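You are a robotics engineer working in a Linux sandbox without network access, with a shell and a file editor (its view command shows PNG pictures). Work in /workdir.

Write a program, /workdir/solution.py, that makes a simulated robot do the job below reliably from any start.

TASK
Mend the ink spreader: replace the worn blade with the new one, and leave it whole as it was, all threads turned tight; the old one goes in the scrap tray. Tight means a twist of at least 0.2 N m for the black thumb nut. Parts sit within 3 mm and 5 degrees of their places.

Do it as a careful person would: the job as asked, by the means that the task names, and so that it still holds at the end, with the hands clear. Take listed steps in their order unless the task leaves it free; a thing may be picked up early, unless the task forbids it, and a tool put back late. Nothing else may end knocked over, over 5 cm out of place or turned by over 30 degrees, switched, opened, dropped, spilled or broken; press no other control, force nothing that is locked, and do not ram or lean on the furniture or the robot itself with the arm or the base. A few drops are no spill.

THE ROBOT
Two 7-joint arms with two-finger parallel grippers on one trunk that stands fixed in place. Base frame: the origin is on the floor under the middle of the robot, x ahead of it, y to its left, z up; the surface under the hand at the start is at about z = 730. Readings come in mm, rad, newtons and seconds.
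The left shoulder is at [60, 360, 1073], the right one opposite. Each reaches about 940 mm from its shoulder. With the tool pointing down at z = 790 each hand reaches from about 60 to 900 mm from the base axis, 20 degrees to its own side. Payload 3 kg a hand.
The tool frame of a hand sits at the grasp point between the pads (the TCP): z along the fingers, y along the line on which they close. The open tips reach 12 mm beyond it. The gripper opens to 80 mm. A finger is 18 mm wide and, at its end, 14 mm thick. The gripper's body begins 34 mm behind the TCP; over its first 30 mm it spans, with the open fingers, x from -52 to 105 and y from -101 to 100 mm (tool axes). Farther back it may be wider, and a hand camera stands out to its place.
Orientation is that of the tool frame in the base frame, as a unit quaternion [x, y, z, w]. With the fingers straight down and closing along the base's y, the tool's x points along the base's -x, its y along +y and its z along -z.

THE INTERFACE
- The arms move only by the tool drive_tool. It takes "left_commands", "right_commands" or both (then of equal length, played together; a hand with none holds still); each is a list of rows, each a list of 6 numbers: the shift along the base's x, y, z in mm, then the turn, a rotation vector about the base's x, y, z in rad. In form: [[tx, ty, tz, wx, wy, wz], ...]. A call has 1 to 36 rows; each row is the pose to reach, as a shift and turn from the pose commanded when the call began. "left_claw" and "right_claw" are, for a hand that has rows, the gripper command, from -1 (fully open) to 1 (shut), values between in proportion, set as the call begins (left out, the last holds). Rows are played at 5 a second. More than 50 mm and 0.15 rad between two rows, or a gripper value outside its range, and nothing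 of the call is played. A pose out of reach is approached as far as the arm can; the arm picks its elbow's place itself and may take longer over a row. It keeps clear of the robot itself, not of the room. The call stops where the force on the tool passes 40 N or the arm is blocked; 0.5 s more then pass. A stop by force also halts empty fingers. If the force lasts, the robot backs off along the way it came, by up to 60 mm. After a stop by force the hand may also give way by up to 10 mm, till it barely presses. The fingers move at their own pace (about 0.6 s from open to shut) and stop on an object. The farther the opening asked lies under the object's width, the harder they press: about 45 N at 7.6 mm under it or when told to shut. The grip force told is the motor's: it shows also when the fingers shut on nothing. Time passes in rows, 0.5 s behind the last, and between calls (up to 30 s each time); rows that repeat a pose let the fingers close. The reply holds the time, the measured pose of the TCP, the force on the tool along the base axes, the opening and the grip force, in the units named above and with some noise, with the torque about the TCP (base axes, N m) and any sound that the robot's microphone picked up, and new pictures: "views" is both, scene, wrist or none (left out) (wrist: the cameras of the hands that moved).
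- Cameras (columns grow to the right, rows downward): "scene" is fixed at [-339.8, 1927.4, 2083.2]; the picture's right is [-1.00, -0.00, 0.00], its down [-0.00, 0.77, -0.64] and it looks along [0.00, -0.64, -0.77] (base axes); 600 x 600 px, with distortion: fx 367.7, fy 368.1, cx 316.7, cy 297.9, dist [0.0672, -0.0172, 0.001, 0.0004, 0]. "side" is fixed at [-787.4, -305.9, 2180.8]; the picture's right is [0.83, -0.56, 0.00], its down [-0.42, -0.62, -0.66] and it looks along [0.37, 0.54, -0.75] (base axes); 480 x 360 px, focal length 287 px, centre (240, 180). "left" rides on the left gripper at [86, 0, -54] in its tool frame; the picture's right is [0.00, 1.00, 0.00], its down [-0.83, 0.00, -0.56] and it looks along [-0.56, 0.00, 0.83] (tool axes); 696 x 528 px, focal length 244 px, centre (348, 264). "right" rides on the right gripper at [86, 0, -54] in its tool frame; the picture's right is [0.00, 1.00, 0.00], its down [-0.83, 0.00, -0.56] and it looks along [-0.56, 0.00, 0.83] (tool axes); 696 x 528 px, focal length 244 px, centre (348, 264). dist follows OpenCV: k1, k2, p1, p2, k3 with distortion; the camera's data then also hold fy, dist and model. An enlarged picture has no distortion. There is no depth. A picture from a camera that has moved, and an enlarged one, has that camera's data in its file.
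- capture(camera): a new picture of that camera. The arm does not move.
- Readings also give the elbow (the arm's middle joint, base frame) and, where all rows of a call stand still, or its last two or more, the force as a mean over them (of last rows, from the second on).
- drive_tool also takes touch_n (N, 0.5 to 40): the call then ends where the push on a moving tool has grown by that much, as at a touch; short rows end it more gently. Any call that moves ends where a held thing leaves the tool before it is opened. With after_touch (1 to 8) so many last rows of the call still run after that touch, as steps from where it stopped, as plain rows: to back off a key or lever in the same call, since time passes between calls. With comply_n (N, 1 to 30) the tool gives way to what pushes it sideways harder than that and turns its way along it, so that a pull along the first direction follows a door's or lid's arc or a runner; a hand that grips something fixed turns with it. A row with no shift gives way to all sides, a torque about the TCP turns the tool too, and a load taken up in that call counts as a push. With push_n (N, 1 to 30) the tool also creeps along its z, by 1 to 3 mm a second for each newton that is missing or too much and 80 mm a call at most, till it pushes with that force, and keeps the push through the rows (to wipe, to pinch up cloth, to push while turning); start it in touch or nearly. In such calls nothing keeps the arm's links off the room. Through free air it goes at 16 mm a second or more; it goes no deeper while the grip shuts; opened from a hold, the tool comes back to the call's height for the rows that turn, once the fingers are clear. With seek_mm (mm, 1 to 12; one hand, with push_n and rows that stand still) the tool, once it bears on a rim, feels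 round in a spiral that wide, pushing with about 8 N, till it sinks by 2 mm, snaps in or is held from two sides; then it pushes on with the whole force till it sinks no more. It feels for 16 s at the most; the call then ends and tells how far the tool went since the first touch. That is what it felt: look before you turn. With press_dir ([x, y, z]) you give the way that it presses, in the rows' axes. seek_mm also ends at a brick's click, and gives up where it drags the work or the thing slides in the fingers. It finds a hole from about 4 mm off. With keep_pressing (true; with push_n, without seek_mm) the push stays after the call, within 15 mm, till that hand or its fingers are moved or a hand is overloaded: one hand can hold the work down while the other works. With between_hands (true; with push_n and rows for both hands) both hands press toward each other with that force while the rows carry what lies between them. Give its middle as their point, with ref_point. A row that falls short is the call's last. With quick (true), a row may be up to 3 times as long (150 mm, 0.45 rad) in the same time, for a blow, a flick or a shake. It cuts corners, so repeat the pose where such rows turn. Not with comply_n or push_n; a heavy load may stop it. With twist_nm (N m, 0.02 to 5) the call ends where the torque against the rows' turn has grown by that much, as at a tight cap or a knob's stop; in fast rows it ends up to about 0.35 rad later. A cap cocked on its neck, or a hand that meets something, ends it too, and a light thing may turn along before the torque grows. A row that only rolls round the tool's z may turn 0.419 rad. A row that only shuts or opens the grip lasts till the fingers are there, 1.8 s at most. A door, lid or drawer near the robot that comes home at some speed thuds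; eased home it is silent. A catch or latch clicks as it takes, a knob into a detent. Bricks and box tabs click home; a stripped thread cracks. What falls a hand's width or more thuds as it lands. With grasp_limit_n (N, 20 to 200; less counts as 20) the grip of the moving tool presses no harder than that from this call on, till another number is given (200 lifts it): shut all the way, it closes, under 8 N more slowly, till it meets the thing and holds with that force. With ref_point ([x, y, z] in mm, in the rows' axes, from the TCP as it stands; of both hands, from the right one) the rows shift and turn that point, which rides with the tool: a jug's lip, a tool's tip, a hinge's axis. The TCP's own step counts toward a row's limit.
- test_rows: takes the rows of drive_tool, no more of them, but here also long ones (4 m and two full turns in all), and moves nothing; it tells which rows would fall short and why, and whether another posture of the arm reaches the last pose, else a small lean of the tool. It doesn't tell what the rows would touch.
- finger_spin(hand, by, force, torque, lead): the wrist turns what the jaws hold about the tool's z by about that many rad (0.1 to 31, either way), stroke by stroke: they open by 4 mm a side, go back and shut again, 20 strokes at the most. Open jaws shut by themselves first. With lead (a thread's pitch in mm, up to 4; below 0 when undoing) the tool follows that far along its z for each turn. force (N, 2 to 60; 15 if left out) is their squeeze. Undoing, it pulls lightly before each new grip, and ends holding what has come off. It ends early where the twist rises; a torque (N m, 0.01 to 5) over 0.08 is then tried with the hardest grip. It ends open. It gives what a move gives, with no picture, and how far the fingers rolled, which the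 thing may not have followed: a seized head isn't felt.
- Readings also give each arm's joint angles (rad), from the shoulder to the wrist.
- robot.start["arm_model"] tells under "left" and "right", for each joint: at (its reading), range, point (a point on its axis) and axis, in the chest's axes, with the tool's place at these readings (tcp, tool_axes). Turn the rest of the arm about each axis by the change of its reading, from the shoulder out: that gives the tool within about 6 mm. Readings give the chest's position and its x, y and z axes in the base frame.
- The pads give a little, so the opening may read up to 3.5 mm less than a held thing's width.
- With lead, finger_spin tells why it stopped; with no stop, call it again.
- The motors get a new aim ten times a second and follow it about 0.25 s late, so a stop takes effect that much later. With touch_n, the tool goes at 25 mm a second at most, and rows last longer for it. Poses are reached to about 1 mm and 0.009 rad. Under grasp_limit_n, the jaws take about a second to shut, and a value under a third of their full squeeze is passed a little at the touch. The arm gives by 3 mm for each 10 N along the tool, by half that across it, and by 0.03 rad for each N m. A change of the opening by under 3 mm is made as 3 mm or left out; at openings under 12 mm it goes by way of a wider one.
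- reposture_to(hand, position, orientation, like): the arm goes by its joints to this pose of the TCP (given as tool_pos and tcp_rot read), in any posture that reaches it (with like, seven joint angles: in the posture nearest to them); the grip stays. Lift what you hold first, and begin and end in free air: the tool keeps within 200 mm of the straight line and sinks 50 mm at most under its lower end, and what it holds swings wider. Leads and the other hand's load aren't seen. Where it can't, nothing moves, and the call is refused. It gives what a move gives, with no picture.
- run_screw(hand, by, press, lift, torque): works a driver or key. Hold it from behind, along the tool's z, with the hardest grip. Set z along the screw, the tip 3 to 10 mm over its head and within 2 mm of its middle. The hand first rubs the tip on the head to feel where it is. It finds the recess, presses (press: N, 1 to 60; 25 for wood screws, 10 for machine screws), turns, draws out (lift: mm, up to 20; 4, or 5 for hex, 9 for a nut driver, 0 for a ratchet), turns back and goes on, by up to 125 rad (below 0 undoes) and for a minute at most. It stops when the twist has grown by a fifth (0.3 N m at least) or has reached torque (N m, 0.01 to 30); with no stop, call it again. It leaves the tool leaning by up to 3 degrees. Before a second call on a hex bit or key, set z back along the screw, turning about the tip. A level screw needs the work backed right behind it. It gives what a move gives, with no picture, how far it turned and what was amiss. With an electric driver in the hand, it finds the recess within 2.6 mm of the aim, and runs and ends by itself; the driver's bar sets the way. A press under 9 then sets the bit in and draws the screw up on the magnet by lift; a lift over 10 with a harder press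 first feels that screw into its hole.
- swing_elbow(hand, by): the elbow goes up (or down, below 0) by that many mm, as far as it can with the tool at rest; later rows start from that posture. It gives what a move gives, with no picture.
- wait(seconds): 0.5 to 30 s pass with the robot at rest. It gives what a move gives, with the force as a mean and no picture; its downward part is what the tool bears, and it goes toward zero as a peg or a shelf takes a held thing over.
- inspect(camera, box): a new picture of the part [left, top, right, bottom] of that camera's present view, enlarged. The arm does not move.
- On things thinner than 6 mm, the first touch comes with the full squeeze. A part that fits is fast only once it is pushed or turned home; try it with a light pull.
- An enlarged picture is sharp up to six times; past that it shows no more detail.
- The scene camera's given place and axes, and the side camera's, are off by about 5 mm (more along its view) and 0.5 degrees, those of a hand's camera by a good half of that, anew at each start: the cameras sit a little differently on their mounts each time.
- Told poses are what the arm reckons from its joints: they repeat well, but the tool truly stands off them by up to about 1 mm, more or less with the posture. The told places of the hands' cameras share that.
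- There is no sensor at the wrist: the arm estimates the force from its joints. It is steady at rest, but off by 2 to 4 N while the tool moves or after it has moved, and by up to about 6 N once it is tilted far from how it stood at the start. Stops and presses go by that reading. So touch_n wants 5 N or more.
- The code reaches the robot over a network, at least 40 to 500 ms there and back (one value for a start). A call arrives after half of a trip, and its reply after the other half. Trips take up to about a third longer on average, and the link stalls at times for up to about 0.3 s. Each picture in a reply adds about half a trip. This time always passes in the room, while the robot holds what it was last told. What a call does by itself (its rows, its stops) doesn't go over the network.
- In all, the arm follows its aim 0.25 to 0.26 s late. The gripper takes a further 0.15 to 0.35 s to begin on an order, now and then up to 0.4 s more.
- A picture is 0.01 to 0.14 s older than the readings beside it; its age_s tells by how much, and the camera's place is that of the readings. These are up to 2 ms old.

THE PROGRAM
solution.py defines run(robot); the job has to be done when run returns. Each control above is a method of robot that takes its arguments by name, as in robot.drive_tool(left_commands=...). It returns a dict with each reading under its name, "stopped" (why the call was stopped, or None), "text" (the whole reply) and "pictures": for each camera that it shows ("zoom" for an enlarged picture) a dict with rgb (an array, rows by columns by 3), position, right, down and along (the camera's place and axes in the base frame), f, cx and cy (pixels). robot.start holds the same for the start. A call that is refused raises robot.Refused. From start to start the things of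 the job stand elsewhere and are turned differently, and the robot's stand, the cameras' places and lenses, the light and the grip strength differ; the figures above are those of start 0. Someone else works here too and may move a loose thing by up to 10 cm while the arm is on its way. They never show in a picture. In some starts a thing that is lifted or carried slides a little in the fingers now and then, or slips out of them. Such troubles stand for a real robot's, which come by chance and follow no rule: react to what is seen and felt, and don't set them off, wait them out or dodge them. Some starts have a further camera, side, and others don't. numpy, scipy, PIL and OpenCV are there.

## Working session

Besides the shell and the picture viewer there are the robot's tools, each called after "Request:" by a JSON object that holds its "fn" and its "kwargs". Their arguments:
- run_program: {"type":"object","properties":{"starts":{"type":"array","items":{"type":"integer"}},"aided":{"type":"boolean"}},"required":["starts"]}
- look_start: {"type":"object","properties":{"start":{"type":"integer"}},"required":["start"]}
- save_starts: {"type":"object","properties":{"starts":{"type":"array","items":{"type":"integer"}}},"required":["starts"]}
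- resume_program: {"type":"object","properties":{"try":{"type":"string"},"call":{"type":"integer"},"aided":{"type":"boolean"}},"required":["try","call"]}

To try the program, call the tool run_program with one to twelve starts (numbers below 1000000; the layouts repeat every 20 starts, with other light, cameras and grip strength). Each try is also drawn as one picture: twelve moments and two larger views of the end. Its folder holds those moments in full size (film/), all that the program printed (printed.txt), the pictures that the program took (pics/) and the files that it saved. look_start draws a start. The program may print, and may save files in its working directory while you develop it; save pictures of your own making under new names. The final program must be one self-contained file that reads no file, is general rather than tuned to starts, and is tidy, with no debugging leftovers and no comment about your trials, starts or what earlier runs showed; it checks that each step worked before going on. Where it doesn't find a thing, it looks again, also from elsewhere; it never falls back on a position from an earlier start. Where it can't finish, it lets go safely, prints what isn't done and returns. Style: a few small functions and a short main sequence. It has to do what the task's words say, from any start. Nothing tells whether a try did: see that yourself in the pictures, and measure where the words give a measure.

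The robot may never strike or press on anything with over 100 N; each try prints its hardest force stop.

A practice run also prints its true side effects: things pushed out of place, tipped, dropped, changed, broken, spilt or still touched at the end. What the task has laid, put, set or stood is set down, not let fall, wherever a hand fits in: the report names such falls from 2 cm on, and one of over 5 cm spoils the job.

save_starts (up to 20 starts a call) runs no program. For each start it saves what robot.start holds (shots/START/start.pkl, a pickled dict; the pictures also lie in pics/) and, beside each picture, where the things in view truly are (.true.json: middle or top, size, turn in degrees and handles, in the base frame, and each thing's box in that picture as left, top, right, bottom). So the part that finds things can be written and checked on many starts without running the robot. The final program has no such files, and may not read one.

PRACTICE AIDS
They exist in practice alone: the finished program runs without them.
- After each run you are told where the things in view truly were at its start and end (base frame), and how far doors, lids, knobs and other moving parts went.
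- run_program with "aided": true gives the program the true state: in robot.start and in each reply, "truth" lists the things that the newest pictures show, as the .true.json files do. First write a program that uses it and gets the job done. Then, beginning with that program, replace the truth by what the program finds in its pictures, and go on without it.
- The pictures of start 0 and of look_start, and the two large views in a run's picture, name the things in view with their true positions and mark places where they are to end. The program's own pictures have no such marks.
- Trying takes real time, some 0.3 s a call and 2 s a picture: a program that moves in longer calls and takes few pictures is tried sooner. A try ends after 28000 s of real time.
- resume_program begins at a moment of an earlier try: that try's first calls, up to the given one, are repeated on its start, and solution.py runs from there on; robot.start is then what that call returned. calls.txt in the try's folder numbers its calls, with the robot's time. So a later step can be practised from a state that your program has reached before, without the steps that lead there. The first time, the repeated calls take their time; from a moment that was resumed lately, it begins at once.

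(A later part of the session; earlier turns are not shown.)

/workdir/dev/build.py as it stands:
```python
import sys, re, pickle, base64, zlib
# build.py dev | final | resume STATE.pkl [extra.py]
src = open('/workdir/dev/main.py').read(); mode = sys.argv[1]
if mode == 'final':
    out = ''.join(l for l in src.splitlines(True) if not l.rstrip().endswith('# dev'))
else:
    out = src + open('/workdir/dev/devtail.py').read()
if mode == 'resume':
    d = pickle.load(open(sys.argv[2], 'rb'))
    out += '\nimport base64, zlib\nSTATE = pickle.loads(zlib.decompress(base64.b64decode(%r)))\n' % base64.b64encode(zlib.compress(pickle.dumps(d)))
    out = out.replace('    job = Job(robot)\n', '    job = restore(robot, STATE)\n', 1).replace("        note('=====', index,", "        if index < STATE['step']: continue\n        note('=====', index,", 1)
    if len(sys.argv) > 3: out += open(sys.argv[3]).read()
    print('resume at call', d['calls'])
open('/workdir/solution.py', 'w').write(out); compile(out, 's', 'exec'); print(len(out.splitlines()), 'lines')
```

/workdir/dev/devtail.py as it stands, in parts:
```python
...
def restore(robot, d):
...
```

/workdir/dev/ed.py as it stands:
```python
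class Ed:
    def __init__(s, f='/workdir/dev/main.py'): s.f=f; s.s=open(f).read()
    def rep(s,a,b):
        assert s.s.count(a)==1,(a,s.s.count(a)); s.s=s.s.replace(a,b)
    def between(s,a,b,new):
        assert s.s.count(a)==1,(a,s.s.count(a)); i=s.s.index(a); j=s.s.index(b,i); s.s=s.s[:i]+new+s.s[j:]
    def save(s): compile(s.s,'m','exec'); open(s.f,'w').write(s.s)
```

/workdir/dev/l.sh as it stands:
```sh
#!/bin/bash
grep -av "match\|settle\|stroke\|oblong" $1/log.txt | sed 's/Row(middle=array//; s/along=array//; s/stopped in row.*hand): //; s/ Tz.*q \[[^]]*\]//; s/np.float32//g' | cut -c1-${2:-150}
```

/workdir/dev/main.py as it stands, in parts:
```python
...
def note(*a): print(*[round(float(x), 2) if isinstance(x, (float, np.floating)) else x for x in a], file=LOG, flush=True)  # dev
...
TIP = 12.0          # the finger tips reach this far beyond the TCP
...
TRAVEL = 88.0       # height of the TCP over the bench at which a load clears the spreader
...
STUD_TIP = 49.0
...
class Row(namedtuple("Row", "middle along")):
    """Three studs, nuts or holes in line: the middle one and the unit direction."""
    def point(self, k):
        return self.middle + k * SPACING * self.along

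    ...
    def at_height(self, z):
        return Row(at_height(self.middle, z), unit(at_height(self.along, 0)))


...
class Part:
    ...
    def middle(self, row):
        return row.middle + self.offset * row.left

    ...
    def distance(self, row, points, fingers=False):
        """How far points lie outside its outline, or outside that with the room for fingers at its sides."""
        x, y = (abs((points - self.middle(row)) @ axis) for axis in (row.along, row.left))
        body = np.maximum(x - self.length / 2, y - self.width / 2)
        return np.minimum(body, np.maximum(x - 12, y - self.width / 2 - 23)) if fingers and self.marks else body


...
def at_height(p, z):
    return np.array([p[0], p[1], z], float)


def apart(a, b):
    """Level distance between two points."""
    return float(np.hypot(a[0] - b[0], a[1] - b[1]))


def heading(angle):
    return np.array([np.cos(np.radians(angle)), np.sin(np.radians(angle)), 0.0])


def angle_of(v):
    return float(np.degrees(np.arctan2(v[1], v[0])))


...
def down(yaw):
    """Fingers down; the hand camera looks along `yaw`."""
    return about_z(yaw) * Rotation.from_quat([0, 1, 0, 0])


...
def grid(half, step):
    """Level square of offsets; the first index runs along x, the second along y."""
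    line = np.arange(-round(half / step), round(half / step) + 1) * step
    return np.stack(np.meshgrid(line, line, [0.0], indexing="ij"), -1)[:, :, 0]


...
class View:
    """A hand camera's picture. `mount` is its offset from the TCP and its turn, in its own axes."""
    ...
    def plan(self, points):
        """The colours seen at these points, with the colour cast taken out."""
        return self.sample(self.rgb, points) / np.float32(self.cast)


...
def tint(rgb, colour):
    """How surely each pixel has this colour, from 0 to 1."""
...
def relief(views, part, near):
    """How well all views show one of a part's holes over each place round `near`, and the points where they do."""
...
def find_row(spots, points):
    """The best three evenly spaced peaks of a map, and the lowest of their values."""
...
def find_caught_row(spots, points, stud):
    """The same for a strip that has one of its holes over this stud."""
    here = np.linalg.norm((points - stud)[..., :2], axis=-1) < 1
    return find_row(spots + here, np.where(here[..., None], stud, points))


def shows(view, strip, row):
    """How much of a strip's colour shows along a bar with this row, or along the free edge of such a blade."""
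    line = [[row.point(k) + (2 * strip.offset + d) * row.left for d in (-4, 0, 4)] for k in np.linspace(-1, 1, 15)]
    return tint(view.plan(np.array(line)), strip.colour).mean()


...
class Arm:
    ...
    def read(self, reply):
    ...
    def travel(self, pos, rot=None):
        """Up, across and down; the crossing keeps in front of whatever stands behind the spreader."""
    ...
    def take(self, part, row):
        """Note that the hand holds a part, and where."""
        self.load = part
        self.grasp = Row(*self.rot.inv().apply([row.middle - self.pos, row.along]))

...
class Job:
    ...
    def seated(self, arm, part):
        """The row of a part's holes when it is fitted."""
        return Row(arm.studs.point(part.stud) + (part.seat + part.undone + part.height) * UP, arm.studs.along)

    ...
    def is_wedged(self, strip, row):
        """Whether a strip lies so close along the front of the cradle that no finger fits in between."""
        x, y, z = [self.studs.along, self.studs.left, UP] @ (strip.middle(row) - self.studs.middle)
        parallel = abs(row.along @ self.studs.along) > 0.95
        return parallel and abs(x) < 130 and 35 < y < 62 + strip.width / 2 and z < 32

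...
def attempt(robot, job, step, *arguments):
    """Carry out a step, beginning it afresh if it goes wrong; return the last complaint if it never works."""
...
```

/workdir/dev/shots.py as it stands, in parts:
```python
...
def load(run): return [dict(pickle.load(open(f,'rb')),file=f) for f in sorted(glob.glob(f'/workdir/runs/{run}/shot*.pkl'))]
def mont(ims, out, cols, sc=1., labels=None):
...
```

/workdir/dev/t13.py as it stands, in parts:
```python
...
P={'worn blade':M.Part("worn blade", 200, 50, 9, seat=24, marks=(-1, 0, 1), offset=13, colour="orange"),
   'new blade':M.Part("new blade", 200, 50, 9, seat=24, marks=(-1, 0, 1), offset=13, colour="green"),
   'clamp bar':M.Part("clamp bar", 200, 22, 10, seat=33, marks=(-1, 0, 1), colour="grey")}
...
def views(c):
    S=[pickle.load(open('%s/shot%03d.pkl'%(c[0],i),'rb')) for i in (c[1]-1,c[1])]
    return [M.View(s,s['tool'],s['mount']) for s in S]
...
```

```bash
cd /workdir/dev; cat > t14.py <<'E'
import pickle,numpy as np
cases,R=pickle.load(open('/tmp/t13.pkl','rb'))
for name in ('worn blade','new blade','clamp bar'):
    print(name, sum(c[2]==name for c in cases))
    good=[[o[k][1] for k in 'ABC'] for c,o in zip(cases,R) if c[2]==name and o['A'][1]>=0.5]
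    print('  good', len(good), np.percentile(good,[0,10,50],axis=0).round(2).tolist())
    for c,o in zip(cases,R):
        if c[2]==name and o['A'][1]<0.5 and max(o[k][1] for k in 'ABC')>(0.1 if name!='clamp bar' else .17):
            def d(k):
                r,s=o[k]
                if not r: return '-'
                p=r[0]-c[3]; return '%4d %4d %3d a%4d %.2f'%(p[0],p[1],r[0][2]-730,np.degrees(np.arctan2(r[1][1],r[1][0]))%180,s)
            print('  %-12s %3d'%(c[0].split('/')[-1].replace('_start',':'),c[1]),' | '.join(d(k) for k in 'ABC'))
E
python3 t14.py
```

```text
worn blade 173
  good 109 [[0.54, 0.56, 0.56], [0.69, 0.67, 0.7], [0.83, 0.93, 1.04]]
  033:92        77  -26   -7  36 a 113 0.26 |  -52  -31  31 a 113 0.18 |  -52  -31  32 a 113 0.20
  037:2         97   -1    1  33 a  89 0.25 |    0    1  31 a  90 0.25 |   -1    1  32 a  90 0.26
  037:4         81    0    2  32 a  89 0.38 |    0    2  32 a  87 0.44 |   -1    2  33 a  87 0.46
  037:7         72   -1    1  35 a  90 0.23 |   -2    2  35 a  89 0.26 |   -2    2  35 a  89 0.28
  037:8         67   -1    0  34 a  90 0.32 |   -1    0  33 a  91 0.33 |   -1    0  33 a  91 0.35
  037:8         71   -2    0  34 a  89 0.42 |   -1    0  32 a  90 0.46 |   -1    0  32 a  90 0.48
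  041:10        67    0    0  32 a  89 0.31 |   -3    0  36 a  89 0.34 |   -1    0  33 a  87 0.35
  041:13        81   57  -27  24 a  93 0.11 |   50  -27  31 a  99 0.12 |   56  -27  24 a  91 0.12
  041:13        83   35  -28  46 a 110 0.10 |   46  -22  34 a  95 0.10 |   49  -24  31 a  97 0.10
  041:13        85 -150 -132  11 a 100 0.05 | -150 -138  37 a 102 0.09 | -158 -133  34 a  92 0.11
  041:14        83  -58   49   5 a  92 0.20 |  -58   49   5 a  92 0.26 |  -58   49   5 a  92 0.29
  041:14        94  -70   47   5 a  88 0.18 |  -71   47   6 a  88 0.22 |  -70   47   5 a  88 0.25
  041:15        67  -27   -4  20 a  96 0.16 |  -27   -4  20 a  96 0.14 |  -26   -4  20 a  96 0.14
  041:15        71  -31   15  24 a  93 0.20 |  -31   15  24 a  93 0.20 |  -31   15  24 a  93 0.21
  041:16        67    0    1  31 a  88 0.29 |    0    1  30 a  89 0.29 |    0    1  30 a  89 0.31
  041:17        67    0    1  34 a  89 0.37 |    1    1  30 a  89 0.40 |    1    1  30 a  89 0.40
  041:17        71    0    2  33 a  89 0.30 |    0    3  32 a  87 0.31 |    0    3  32 a  87 0.32
  042:10        67   -2    0  35 a  90 0.32 |   -1    1  32 a  88 0.35 |   -1    1  32 a  88 0.36
  042:12        67  -26   -5  22 a  95 0.22 |  -27   -6  21 a  95 0.20 |  -27   -5  22 a  95 0.20
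  042:14        76  -62   40   5 a  91 0.36 |  -62   40   5 a  91 0.46 |  -62   40   5 a  91 0.52
  042:14        87  -69   39   6 a  93 0.25 |  -69   39   6 a  93 0.31 |  -69   39   6 a  93 0.34
  042:16        67   -1    1  33 a  88 0.28 |    0    2  32 a  88 0.28 |    0    2  32 a  88 0.28
  042:18        69   43  -20  39 a  98 0.09 |   51  -25  30 a  92 0.10 |   49  -20  33 a  94 0.11
  042:5         67    1   -2  29 a  92 0.17 |    1   -2  28 a  93 0.23 |    0   -1  30 a  93 0.26
  042:5         75  -66   28   6 a  96 0.39 |  -66   28   7 a  96 0.48 |  -66   28   6 a  96 0.59
  042:5         77  -65   28  11 a  98 0.15 |  -66   28  13 a  98 0.22 |  -66   28  13 a  98 0.26
  046:10        67  -31   -7  27 a  92 0.28 |    0    0  32 a  90 0.27 |    0    0  32 a  90 0.28
  046:12        67   -1    1  34 a  88 0.31 |    0    1  31 a  89 0.34 |    0    1  31 a  89 0.35
  046:14        69  -67   39   9 a 124 0.12 |  -67   39   9 a 124 0.13 |  -67   39   9 a 124 0.14
  046:14        78  -82   39  11 a  99 0.22 |  -81   39  10 a  99 0.29 |  -81   39  10 a  99 0.32
  046:14        85  -80   37   8 a 100 0.35 |  -80   37   8 a 100 0.45 |  -80   37   8 a 100 0.50
  046:17        67    0    0  33 a  91 0.29 |    1    0  30 a  88 0.30 |    1    0  30 a  88 0.31
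  046:17        71    0    0  32 a  90 0.25 |    0    0  32 a  89 0.24 |    0    0  32 a  89 0.24
  046:5         67    0    0  31 a  90 0.20 |   -1    0  33 a  90 0.27 |   -1    1  34 a  90 0.30
  046:7         67    0    1  32 a  90 0.25 |   -2    1  34 a  90 0.27 |   -2    1  34 a  90 0.29
  046:7         71   -1    0  32 a  90 0.29 |    0    0  30 a  90 0.36 |    0    0  30 a  90 0.38
  048:11        72   14  276  15 a   5 0.42 |   13  276  17 a   4 0.50 |   12  276  18 a   4 0.52
  048:11        74   14  276  15 a   5 0.46 |   14  276  15 a   5 0.55 |   14  276  15 a   5 0.57
  048:11        76   13  276  16 a   4 0.40 |   13  276  16 a   4 0.48 |   13  276  16 a   4 0.49
  048:11        78   16  277  13 a   4 0.21 |   16  277  13 a   4 0.27 |   16  277  13 a   4 0.27
  048:11        90   13  276  15 a   4 0.44 |   13  275  17 a   5 0.52 |   13  275  17 a   5 0.53
  048:11        92   14  276  14 a   5 0.45 |   14  276  14 a   5 0.55 |   14  276  14 a   5 0.57
  048:19        67    9   96  45 a 136 0.46 |    7   96  48 a 134 0.67 |    7   96  48 a 134 0.76
  048:19        72  -19   83  47 a 127 0.16 |  -20   83  48 a 128 0.17 |  -20   83  48 a 128 0.19
  048:19        76  -29   81  45 a 131 0.14 |  -25   78  31 a 157 0.17 |  -25   78  31 a 157 0.18
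  048:19        83 -158  305   7 a  90 0.25 | -158  305   7 a  90 0.37 | -158  305   7 a  90 0.43
  048:19        92 -121  287  25 a 109 0.13 | -122  292  23 a 110 0.12 | -122  292  23 a 110 0.14
  048:19        98  -94  309  20 a 111 0.07 |  -94  309  20 a 111 0.11 |  -94  309  20 a 111 0.13
new blade 41
  good 40 [[0.57, 0.65, 0.57], [0.76, 0.85, 0.76], [0.88, 1.0, 0.88]]
  048:6        102   -2    3  34 a  89 0.28 |   -3    2  34 a  89 0.29 |   -2    3  34 a  89 0.28
clamp bar 68
  good 56 [[0.57, 0.58, 0.57], [0.66, 0.67, 0.66], [0.93, 0.93, 0.92]]
  037:2         66  199  -11  52 a  90 0.21 |  199  -12  52 a  90 0.23 |  184  -21  38 a  76 0.18
  037:3         74  137  110  70 a  88 0.23 |  137  110  70 a  88 0.24 |  137  110  70 a  88 0.23
  037:3         77  -50  -34  54 a  95 0.21 |  169   82  45 a  73 0.21 |  166   82  47 a  70 0.21
  037:4         74  191    3  58 a  83 0.43 |  191    3  58 a  83 0.43 |  199   80  21 a  90 0.33
  037:4         77  158   48  52 a 129 0.19 |  158   48  52 a 128 0.19 |  158   48  52 a 129 0.19
  048:15       126  194  -82  43 a  90 0.28 |  194  -80  44 a  90 0.33 |  194  -80  44 a  90 0.27
  048:2        109  198   -9  53 a  90 0.24 |  198   -9  53 a  90 0.26 |  198   -9  53 a  90 0.23
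  048:4        106  182   29  34 a 105 0.20 |  195    7  31 a  86 0.26 |  199    3  40 a  90 0.39
```

```bash
cd /workdir/dev; cat > t15.py <<'E'
from t13 import *
cases,R=pickle.load(open('/tmp/t13.pkl','rb'))
lo=[]
for c,o in zip(cases,R):
    r,s=o['C']
    if c[2]=='clamp bar' or not r or s<0.04: continue
    row=M.Row(*r); p=row.middle-c[3]
    if np.hypot(*p[:2])<45: continue
    vs=views(c); sh=np.array([[M.shows(v,P[c[2]],M.Row(row.middle,g*row.along)) for v in vs] for g in (1,-1)]); sh=sh[sh.sum(1).argsort()[::-1]]
    if s<0.5: print('%-8s %3d'%(c[0].split('/')[-1].replace('_start',':'),c[1]),'%4d %4d %3d a%4d %.2f'%(p[0],p[1],row.middle[2]-730,M.angle_of(row.along)%180,s),sh.round(2).tolist())
    else: lo.append((sh[0].max(),sh[0].min(),sh[1].max()))
print(np.percentile(lo,[0,5,50,95,100],axis=0).round(2))
E
python3 t15.py | sed 's/\(\.[0-9][0-9]\)[0-9]*/\1/g'
```

```text
033:92    77  -52  -31  32 a 113 0.20 [[0.87, 0.82], [0.0, 0.0]]
041:13    81   56  -27  24 a  91 0.12 [[0.05, 0.03], [0.0, 0.0]]
041:13    83   49  -24  31 a  97 0.10 [[0.02, 0.03], [0.0, 0.0]]
041:13    85 -158 -133  34 a  92 0.11 [[0.21, 0.02], [0.0, 0.0]]
041:14    83  -58   49   5 a  92 0.29 [[0.56, 0.64], [0.0, 0.0]]
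041:14    94  -70   47   5 a  88 0.25 [[0.57, 0.64], [0.0, 0.0]]
042:14    69   56  -30  23 a  93 0.09 [[0.01, 0.03], [0.0, 0.0]]
042:14    87  -69   39   6 a  93 0.34 [[0.52, 0.63], [0.0, 0.0]]
042:18    69   49  -20  33 a  94 0.11 [[0.02, 0.02], [0.0, 0.0]]
042:5     77  -66   28  13 a  98 0.26 [[0.63, 0.46], [0.0, 0.0]]
042:5     85  -30  -65  27 a 157 0.08 [[0.40, 0.30], [0.23, 0.25]]
042:5     89  -64   26   7 a  97 0.09 [[0.46, 0.60], [0.0, 0.0]]
046:14    69  -67   39   9 a 124 0.14 [[0.5, 0.50], [0.28, 0.47]]
046:14    78  -81   39  10 a  99 0.32 [[0.54, 0.68], [0.0, 0.0]]
048:11    76   13  276  16 a   4 0.49 [[0.63, 0.81], [0.0, 0.0]]
048:11    78   16  277  13 a   4 0.27 [[0.67, 0.93], [0.0, 0.0]]
048:19    72  -20   83  48 a 128 0.19 [[0.75, 0.55], [0.10, 0.10]]
048:19    76  -25   78  31 a 157 0.18 [[0.52, 0.34], [0.51, 0.20]]
048:19    83 -158  305   7 a  90 0.43 [[0.63, 0.66], [0.0, 0.0]]
048:19    92 -122  292  23 a 110 0.14 [[0.79, 0.80], [0.0, 0.0]]
048:19    94  -91  309  19 a 109 0.10 [[0.67, 0.52], [0.0, 0.0]]
048:19    98  -94  309  20 a 111 0.13 [[0.61, 0.40], [0.0, 0.0]]
[[0.6  0.5  0.  ]
 [0.64 0.56 0.  ]
 [0.69 0.67 0.  ]
 [1.   1.   0.27]
 [1.   1.   0.4 ]]
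```

```bash
cd /workdir/dev; python3 - <<'E'
from ed import Ed
e=Ed()
e.rep("    level = np.log(rgb.max(-1) + 20)\n    dark","    level = np.log(rgb[..., 1] + 20)\n    dark")
e.between('''        spots, points = relief(views, part, near)
        if part.is_nut:''','''    def is_wedged(''','''        return (self.spot_nut if part.is_nut else self.spot_strip)(arm, part, views, near)

    def spot_nut(self, arm, nut, views, near):
        """A nut is known by its brass bush; the other two are left out."""
        spots, points = relief(views, nut, near)
        for other in self.nuts:
            if other is not nut:
                spots[other.distance(other.loose or self.seated(arm, other), points) < 0] = 0
        note('   nut', len(SHOTS), points[spots == spots.max()][0], spots.max())  # dev
        return Row(points[spots == spots.max()][0], heading(0)) if spots.max() > 0.05 else None

    def spot_strip(self, arm, strip, views, near):
        """A strip is known by three holes, by two and a stud, by faint holes beside its colour, or as fitted."""
        def side(row):
            return np.mean([shows(v, strip, row) - shows(v, strip, Row(row.middle, -row.along)) for v in views])

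        spots, points = relief(views, strip, near)
        seat = self.seated(arm, strip)
        row, score = find_row(spots, points)
        note('   strip', len(SHOTS), strip.name, row, score, row and side(row), [shows(view, strip, seat) for view in views])  # dev
        if score < 0.5:
            studs = seat.at_height((seat.middle[2] + arm.bench + STUD_TIP) / 2)
            caught = max((find_caught_row(spots, points, studs.point(k)) for k in strip.marks), key=lambda f: f[1])
            note('   caught', *caught)  # dev
            if caught[1] >= 0.5:
                row = caught[0]
            elif score < 0.08 or apart(row.middle, seat.middle) < 45 or abs(side(row)) < 0.4:
                fitted = apart(near, seat.middle) < 170 and min(shows(view, strip, seat) for view in views) > 0.5
                return seat if fitted else None
        forward = side(row) if strip.offset else row.along @ strip.loose.along
        return row if forward > 0 else Row(row.middle, -row.along)

''')
e.rep("            lost = place is last and last[2] > arm.bench + part.height + 6\n","            lost = place is last and last[2] > arm.bench + part.height + 6 and apart(last, self.studs.middle) < 170\n")
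e.rep('''        self.travel(at_height(point, self.bench + TIP + 45), down(0))
''','''        self.travel(at_height(point, self.bench + TRAVEL), down(0))
''')
e.save()
E
grep -n " 558.2 s" ../runs/048_start11/calls.txt; grep -n " 543.0 s\| 797.5 s" ../runs/048_start19/calls.txt
cat > x_5.py <<'E'

def _run(robot):
    job = restore(robot, STATE); r = robot.wait(seconds=0.5)
    for a in job.arms: a.read(r)
    arm = min(job.arms, key=lambda a: a.pos[2])
    job.worn.loose = None; arm.take(job.worn, Row(arm.pos + [0, 0, -6], heading(arm.yaw + 180)))
    arm.width = 0
    print(attempt(robot, job, job.scrap_worn_blade))
E
cd ..; python3 dev/build.py resume runs/048_start19/state07.pkl dev/x_5.py
```

```text
291:291 558.2 s drive_tool
277:277 543.0 s drive_tool
431:431 797.5 s drive_tool
resume at call 257
1142 lines
```

Request:
{"fn": "resume_program", "kwargs": {"try": "048_start19", "call": 431}}

```text
start 19: the program ran to its end; ended at 980 s after 124 calls; force stops 0; side effects: none; picture: runs/049_start19/film.png
truly, at the start (base frame, mm): new blade middle [614.0, -130.0, 734.0], turned 2.0 degrees; long clamp bar middle [681.0, 40.0, 768.0], turned -90.0 degrees; black thumb nut middle [681.0, 105.0, 780.0], turned -90.0 degrees; black thumb nut middle [681.0, 40.0, 780.0], turned -90.0 degrees; black thumb nut middle [681.0, -25.0, 780.0], turned -90.0 degrees; worn blade middle [668.0, 40.0, 758.0], turned -90.0 degrees; blade scrap top [698.0, 279.0, 734.0], turned -65.0 degrees; scrap tray middle [698.0, 279.0, 742.0], turned -65.0 degrees; drop block middle [650.0, 490.0, 742.0], turned -100.0 degrees; squeegee handle middle [715.0, 40.0, 760.0], turned -90.0 degrees; red lock middle [545.0, 540.0, 740.0], turned -75.0 degrees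; letter t block middle [755.0, 495.0, 742.0], turned 80.0 degrees; red thumb nut middle [580.0, -535.0, 737.0], turned -90.0 degrees; red thumb nut middle [645.0, -535.0, 737.0], turned -90.0 degrees
truly, at the end (base frame, mm): new blade middle [614.0, -130.0, 734.0], turned 2.0 degrees; long clamp bar middle [495.0, 37.0, 735.0], turned -79.0 degrees; black thumb nut middle [549.0, 197.0, 737.0], turned -27.0 degrees; black thumb nut middle [510.0, 197.0, 737.0], turned -3.0 degrees; black thumb nut middle [543.0, -59.0, 737.0], turned -93.0 degrees; worn blade middle [707.0, 285.0, 738.0], turned 25.0 degrees; blade scrap top [706.0, 286.0, 734.0], turned -66.0 degrees; scrap tray middle [706.0, 286.0, 742.0], turned -66.0 degrees; drop block middle [650.0, 490.0, 742.0], turned -100.0 degrees; letter t block middle [755.0, 495.0, 742.0], turned 80.0 degrees; squeegee handle middle [714.0, 41.0, 760.0], turned -90.0 degrees; red lock middle [545.0, 540.0, 740.0], turned -75.0 degrees; red thumb nut middle [580.0, -535.0, 737.0], turned -90.0 degrees; red thumb nut middle [645.0, -535.0, 737.0], turned -90.0 degrees; corner guide middle [595.0, -610.0, 738.0], turned 4.0 degrees; squeegee leaflet middle [896.0, -66.0, 863.0], turned -95.0 degrees
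retry: scrap_worn_blade something is in the way of the worn blade
None
```

```bash
cd /workdir; bash dev/l.sh runs/049_start19 170 | head -50
```

```text
   strip 65 worn blade ([587.83, 348.17, 754.3 ]), ([-0.36,  0.92, -0.17])) 0.21 0.66 [(0.0), (0.03619775)]
   caught ([587.83, 348.17, 754.3 ]), ([-0.36,  0.92, -0.17])) 0.21
   found  perched
   found  
   ends [-22.54 157.8 ] [771.29 737.31]
   strip 68 worn blade ([559.71, 332.48, 749.3 ]), ([-0.33,  0.92, -0.18])) 0.09 -0.8 [(0.009559459), (0.054469343)]
   caught ([559.71, 332.48, 749.3 ]), ([-0.33,  0.92, -0.18])) 0.09
   found  perched
   measure worn blade [-3.36  0.69  2.28] [ 1.14  0.21 -1.11] 0.05
  at grip l t 846.7 [568.3 337.8 767.7] yaw 110.8 w 64.0 0.0 F [-1.   1.2  0.8] TOUCH 
TROUBLE something is in the way of the worn blade
   found  
   ends [153.77 -14.23] [731.1 767.5]
   strip 75 worn blade ([593.44, 312.89, 756.3 ]), ([ 0.68, -0.71,  0.17])) 0.07 -0.22 [(0.066177316), (0.0)]
   caught ([593.44, 312.89, 756.3 ]), ([ 0.68, -0.71,  0.17])) 0.07
   strip 77 worn blade ([571.57, 299.64, 757.3 ]), ([ 0.32, -0.93,  0.19])) 0.07 0.8 [(0.013989028), (0.22352415)]
   caught ([571.57, 299.64, 757.3 ]), ([ 0.32, -0.93,  0.19])) 0.07
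   strip 79 worn blade ([586.57, 351.14, 749.3 ]), ([-0.35,  0.91, -0.2 ])) 0.2 0.62 [(0.0), (0.0)]
   caught ([586.57, 351.14, 749.3 ]), ([-0.35,  0.91, -0.2 ])) 0.2
   found  perched
  at grip l t 905.0 [566.  368.3 743.9] yaw -68.6 w 63.8 0.0 F [-1.  -0.3  2. ] TOUCH 
  gripped l t 906.8 [566.  368.3 743.9] yaw -68.6 w 49.7 46.8 F [-0.4 -1.   1.3]  
  lifted l t 909.2 [566.  368.6 773.9] yaw -68.6 w 49.7 47.4 F [-0.9 -0.5 -2.7]  
  parked l t 918.1 [508.9 371.2 742.5] yaw -90.4 w 49.7 46.6 F [ 0.5 -0.7  1.9] TOUCH 
   strip 84 worn blade ([522.  , 344.61, 736.3 ]), ([-0.02,  1.  , -0.02])) 0.14 0.53 [(0.0), (0.0)]
   caught ([522.  , 344.61, 736.3 ]), ([-0.02,  1.  , -0.02])) 0.14
   found  
   measure worn blade [-1.27 -0.73  0.02] [ 1.    0.01 -0.02] 0.07
  at grip l t 951.7 [507.7 343.6 746.1] yaw -89.9 w 63.8 0.1 F [ 1.2 -0.7  0.3]  
   measure worn blade [-0.02  0.31 -0.01] [-0.01  0.    0.01] 0.04
  gripped l t 958.1 [507.8 343.7 746.2] yaw -89.9 w 49.5 46.8 F [ 1.1 -1.1 -0.9]  
  lifted l t 960.6 [507.8 343.7 776.2] yaw -89.9 w 49.5 47.6 F [ 0.3  1.3 -1.8]  
  in tray l t 973.5 [707.3 285.2 750.2] yaw 24.8 w 49.5 46.8 F [ 1.4 -1.4 -1. ] TOUCH 
   walls [1. 1.]
```

```bash
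cd /workdir/dev; cat > t16.py <<'E'
import os,sys; sys.path.insert(0,'/workdir/dev'); from shots import *
os.chdir('/tmp'); import main as M
ims=[]
for run,idx,near in (('049_start19',(67,68),[600,250,745]),('049_start19',(83,84),[600,250,739])):
    S={int(s['file'][-7:-4]):s for s in load(run)}
    for i in idx:
        v=M.View(S[i],S[i]['tool'],S[i]['mount']); p=v.plan(np.array(near)+M.grid(220,1))
        ims+=[np.uint8(np.clip(p,0,255)),np.uint8(255*M.tint(p,'orange'))]
        print(i,v.cast,[p[a,b].round().tolist() for a,b in ((142,280),(142,340),(142,400),(300,40),(290,80),(335,60))])
mont(ims,'/tmp/m.png',4,0.9)
E
python3 t16.py
```

```text
67 [1.05 1.01 0.94] [[214.0, 213.0, 213.0], [187.0, 182.0, 179.0], [170.0, 147.0, 131.0], [231.0, 203.0, 172.0], [121.0, 98.0, 59.0], [243.0, 224.0, 162.0]]
68 [1.05 1.01 0.94] [[214.0, 215.0, 217.0], [174.0, 170.0, 169.0], [191.0, 188.0, 189.0], [242.0, 208.0, 147.0], [173.0, 141.0, 93.0], [242.0, 223.0, 155.0]]
83 [1.06 1.01 0.94] [[241.0, 190.0, 104.0], [241.0, 189.0, 104.0], [242.0, 187.0, 102.0], [148.0, 117.0, 72.0], [201.0, 172.0, 139.0], [242.0, 210.0, 149.0]]
84 [1.05 1.01 0.94] [[241.0, 204.0, 107.0], [242.0, 206.0, 114.0], [242.0, 207.0, 120.0], [175.0, 142.0, 89.0], [216.0, 185.0, 144.0], [90.0, 90.0, 91.0]]
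```

View /tmp/m.png

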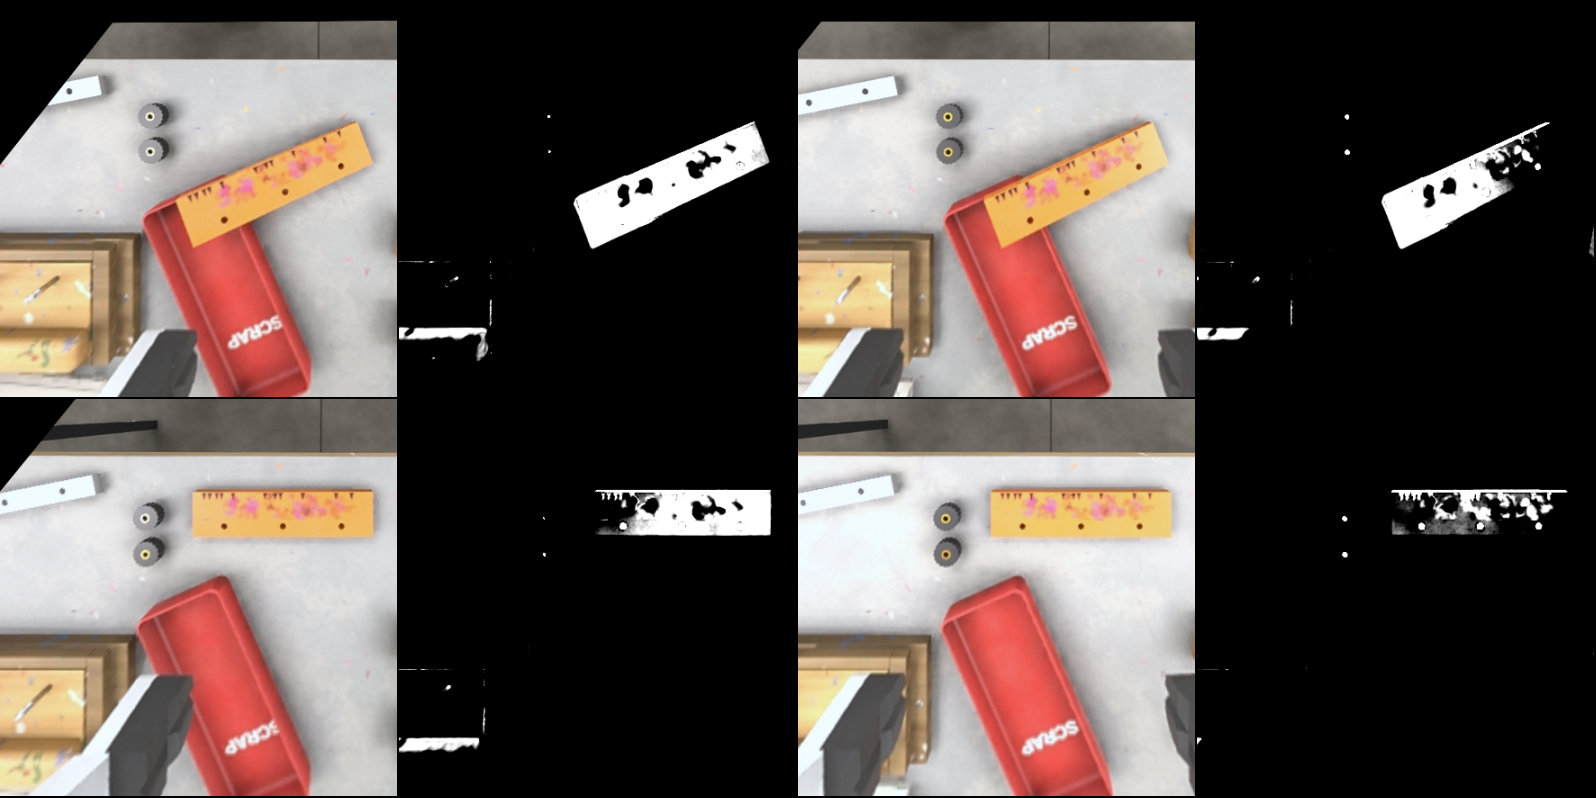

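```bash
cd /workdir; cp dev/main.py dev/main_v10.py; python3 dev/build.py resume runs/048_start11/state07.pkl dev/x_5.py
```

```text
resume at call 274
1142 lines
```

Request:
{"fn": "resume_program", "kwargs": {"try": "048_start11", "call": 291}}

```text
start 11: the program ran to its end; ended at 576 s after 13 calls; force stops 0; side effects: none; picture: runs/050_start11/film.png
truly, at the start (base frame, mm): new blade middle [653.0, -199.0, 734.0], turned 116.0 degrees; long clamp bar middle [681.0, 40.0, 768.0], turned -90.0 degrees; black thumb nut middle [681.0, 105.0, 780.0], turned -90.0 degrees; black thumb nut middle [681.0, 40.0, 780.0], turned -90.0 degrees; black thumb nut middle [681.0, -25.0, 780.0], turned -90.0 degrees; worn blade middle [668.0, 40.0, 758.0], turned -90.0 degrees; blade scrap top [704.0, 320.0, 734.0], turned -82.0 degrees; scrap tray middle [704.0, 320.0, 742.0], turned -82.0 degrees; squeegee handle middle [715.0, 40.0, 760.0], turned -90.0 degrees; drop block middle [650.0, 490.0, 742.0], turned -100.0 degrees; red lock middle [545.0, 540.0, 740.0], turned -75.0 degrees; letter t block middle [755.0, 495.0, 742.0], turned 80.0 degrees; red thumb nut middle [580.0, -535.0, 737.0], turned -90.0 degrees; red thumb nut middle [645.0, -535.0, 737.0], turned -90.0 degrees; letter r block middle [545.0, 650.0, 742.0], turned -165.0 degrees
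truly, at the end (base frame, mm): new blade middle [653.0, -199.0, 734.0], turned 116.0 degrees; long clamp bar middle [516.0, 44.0, 735.0], turned -90.0 degrees; black thumb nut middle [547.0, 198.0, 737.0], turned -2.0 degrees; black thumb nut middle [583.0, 197.0, 737.0], turned -4.0 degrees; black thumb nut middle [576.0, -96.0, 737.0], turned -66.0 degrees; worn blade middle [696.0, 303.0, 749.0], turned 5.0 degrees; blade scrap top [704.0, 320.0, 734.0], turned -82.0 degrees; scrap tray middle [704.0, 320.0, 742.0], turned -82.0 degrees; drop block middle [650.0, 490.0, 742.0], turned -100.0 degrees; letter t block middle [755.0, 495.0, 742.0], turned 80.0 degrees; red lock middle [545.0, 540.0, 740.0], turned -75.0 degrees; squeegee handle middle [715.0, 41.0, 760.0], turned -90.0 degrees; red thumb nut middle [580.0, -535.0, 737.0], turned -90.0 degrees; red thumb nut middle [645.0, -535.0, 737.0], turned -90.0 degrees; corner guide middle [595.0, -610.0, 738.0], turned 4.0 degrees; letter r block middle [545.0, 650.0, 742.0], turned -165.0 degrees
None
```

```bash
cd /workdir; bash dev/l.sh runs/050_start11 170 | head -30; python3 dev/build.py final; python3 -m pyflakes solution.py; awk 'length>120{print FILENAME": "FNR": "length}' solution.py; grep -n "note\|keep(\|pickle\|dump\|show(\|# dev\|SHOTS\|calls" solution.py
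```

```text
   strip 70 worn blade ([694.57, 316.73, 745.8 ]), ([ 1.  ,  0.09, -0.02])) 0.51 -0.69 [(0.0), (0.0)]
   found  perched
   found  
   ends [-26.88 -14.23] [744.28 747.32]
1039 lines
solution.py: 777: 121
solution.py: 836: 124
python3.13: No module named pyflakes
```

```bash
cd /workdir; sed -n '777p;836p' solution.py; cd dev; python3 - <<'E'
from ed import Ed
e=Ed()
e.rep('''            palm = min(apart(tcp + d * turned.left, self.studs.point(k)) for d in range(-90, 91, 30) for k in (-1, 0, 1))
''','''            body = tcp + np.outer(range(-90, 91, 30), turned.left)
            palm = min(apart(p, self.studs.point(k)) for p in body for k in (-1, 0, 1))
''')
e.rep('''"""A free place with room for the fingers, well clear of the cradle and, if possible, in reach of the goal's arm."""''','''"""A free place with room for the fingers, clear of the cradle and, if possible, in reach of the goal's arm."""''')
e.save()
E
cd ..; python3 dev/build.py final; awk 'length>120{print FILENAME": "FNR": "length}' solution.py; python3 - <<'E'
import ast,re,collections
src=open('/workdir/solution.py').read(); T=ast.parse(src)
words=collections.Counter(re.findall(r'[A-Za-z_]\w*',src))
for n in ast.walk(T):
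    if isinstance(n,(ast.FunctionDef,ast.ClassDef)) and words[n.name]<2: print('unused def',n.name)
    if isinstance(n,ast.FunctionDef):
        st={x.id for x in ast.walk(n) if isinstance(x,ast.Name) and isinstance(x.ctx,ast.Store)}|{a.arg for a in n.args.args}
        ld={x.id for x in ast.walk(n) if isinstance(x,ast.Name) and isinstance(x.ctx,ast.Load)}
        if st-ld-{'_','self'}: print(n.name,'unused',st-ld-{'_','self'})
        if n.end_lineno-n.lineno>27: print('long',n.name,n.end_lineno-n.lineno)
for n in T.body:
    if isinstance(n,ast.Assign) and words[n.targets[0].id]<2: print('unused const',n.targets[0].id)
sa={x.attr for x in ast.walk(T) if isinstance(x,ast.Attribute) and isinstance(x.ctx,ast.Store)}
la={x.attr for x in ast.walk(T) if isinstance(x,ast.Attribute) and isinstance(x.ctx,ast.Load)}
print('attrs never read',sa-la)
import builtins
defined={x.id for x in ast.walk(T) if isinstance(x,ast.Name) and isinstance(x.ctx,ast.Store)}|{x.name for x in ast.walk(T) if isinstance(x,(ast.FunctionDef,ast.ClassDef,ast.ExceptHandler))}|{a.arg for a in ast.walk(T) if isinstance(a,ast.arg)}|{(a.asname or a.name) for a in ast.walk(T) if isinstance(a,ast.alias)}|set(dir(builtins))
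print('undefined',{x.id for x in ast.walk(T) if isinstance(x,ast.Name)}-defined)
meth={x.name for x in ast.walk(T) if isinstance(x,ast.FunctionDef)}
print('attrs not defined here',sorted(la-sa-meth))
E
grep -n "^$" solution.py | awk -F: '{if($1==p+1)c++; else c=0; if(c>=2)print "3 blank at",$1; p=$1}'; sed -n 1,40p solution.py; tail -42 solution.py
```

```text
            palm = min(apart(tcp + d * turned.left, self.studs.point(k)) for d in range(-90, 91, 30) for k in (-1, 0, 1))
        """A free place with room for the fingers, well clear of the cradle and, if possible, in reach of the goal's arm."""
1040 lines
hole_outline unused {'eye'}
ring_outline unused {'eye'}
unused def run
long pick 31
attrs never read set()
undefined set()
attrs not defined here ['BORDER_CONSTANT', 'BORDER_REPLICATE', 'GaussianBlur', 'INTER_LINEAR', 'MORPH_GRADIENT', 'Refused', 'Sobel', 'T', '_replace', 'abs', 'along', 'any', 'append', 'apply', 'arange', 'arcsin', 'arctan2', 'argmax', 'argsort', 'argwhere', 'array', 'as_matrix', 'as_quat', 'as_rotvec', 'asarray', 'astype', 'bincount', 'capture', 'clip', 'colour', 'concatenate', 'connectedComponents', 'cos', 'cross', 'degrees', 'dilate', 'drive_tool', 'erode', 'filter2D', 'finger_spin', 'float32', 'from_quat', 'from_rotvec', 'fun', 'height', 'hypot', 'inf', 'inspect', 'inv', 'join', 'length', 'linalg', 'linspace', 'log', 'magnitude', 'marks', 'max', 'maximum', 'mean', 'median', 'medianBlur', 'meshgrid', 'min', 'minimum', 'morphologyEx', 'moveaxis', 'name', 'norm', 'offset', 'ones', 'outer', 'percentile', 'ptp', 'r_', 'radians', 'remap', 'repeat', 'reposture_to', 'reshape', 'seat', 'shape', 'sin', 'stack', 'start', 'stud', 'sum', 'tolist', 'uint8', 'wait', 'where', 'x', 'zeros']
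"""Replace the blade of the ink spreader (squeegee).

Nuts off, clamp bar off, worn blade into the scrap tray, new blade on, bar on, nuts tight.
Lengths are in mm and angles in degrees, in the base frame.
"""
from collections import namedtuple
from contextlib import suppress
from dataclasses import dataclass

import cv2
import numpy as np
from scipy.optimize import least_squares
from scipy.spatial.transform import Rotation

UP = np.array([0.0, 0.0, 1.0])

# The robot
BENCH = 730.0       # nominal height of the bench; each hand refines it by touch
TIP = 12.0          # the finger tips reach this far beyond the TCP
GRIP = 15.5         # height of the TCP over the underside of a held part
REACH = 785.0       # from the shoulder, level, with the tool pointing down
TRAVEL = 88.0       # height of the TCP over the bench at which a load clears the spreader
SWEEP = 160.0       # one stroke of the wrist on a nut

# The spreader; heights are over the bench
SPACING = 65.0      # between studs
STUD_TIP = 49.0
LEAD = 1.0
THREAD = 5.2        # how far a nut travels from its seat until it comes off
TORQUE = 0.45       # N m, a good twice what counts as tight
TRAY_FLOOR = 4.0

SURE = 0.35         # the least score at which an outline counts as seen
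TRIES = 8           # at each step


class Trouble(Exception):
    """A step did not work out."""


                if not arm.stroke(nut, -40, step=2.5, twist_nm=TORQUE):
                    nut.undone = 0.0
                    arm.rise()
                    return arm.measure(nut, self.seated(arm, nut), 2.5)
        raise Trouble("a nut does not get tight")

    def stand_clear(self):
        for arm in self.arms:
            arm.home()


def attempt(robot, job, step, *arguments):
    """Carry out a step, beginning it afresh if it goes wrong; return the last complaint if it never works."""
    for _ in range(TRIES):
        try:
            job.let_go()
            step(*arguments)
            return None
        except (Trouble, robot.Refused) as trouble:
            complaint = str(trouble)
    return complaint


def run(robot):
    job = Job(robot)
    steps = [("finding the spreader", job.survey),
             *[(f"finding the studs with the {arm.side} hand", job.calibrate, arm) for arm in job.arms],
             *[(f"taking nut {nut.stud + 2} off", job.unscrew, nut) for nut in job.nuts],
             ("taking the clamp bar off", job.lift_bar),
             ("putting the worn blade in the scrap tray", job.scrap_worn_blade),
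             ("fitting the new blade", job.fit_strip, job.new),
             ("fitting the clamp bar", job.fit_strip, job.bar),
             *[(f"screwing nut {nut.stud + 2} on", job.screw_on, nut) for nut in job.nuts]]
    for index, (name, *step) in enumerate(steps):
        complaint = attempt(robot, job, *step)
        if complaint:
            print(f"Stopped while {name}: {complaint}. Not done:", "; ".join(s[0] for s in steps[index:]))
            break
    else:
        print("The blade is replaced and the three nuts are tight.")
    if attempt(robot, job, job.stand_clear):
        print("Not done: taking the hands away.")
```

```bash
cd /workdir/dev; python3 - <<'E'
from ed import Ed
e=Ed()
e.rep('''            complaint = str(trouble)
            note('TROUBLE', trouble); print('retry:', step.__name__, trouble)  # dev
''','''            complaint = str(trouble)
            print(f"Setback: {complaint}.")
            note('TROUBLE', trouble)  # dev
''')
e.save()
E
cp main.py main_v11.py; cd ..; python3 dev/build.py final; md5sum solution.py
```

```text
1041 lines
9523d4f581e1ec7adc09947f24bb5d83  solution.py
```

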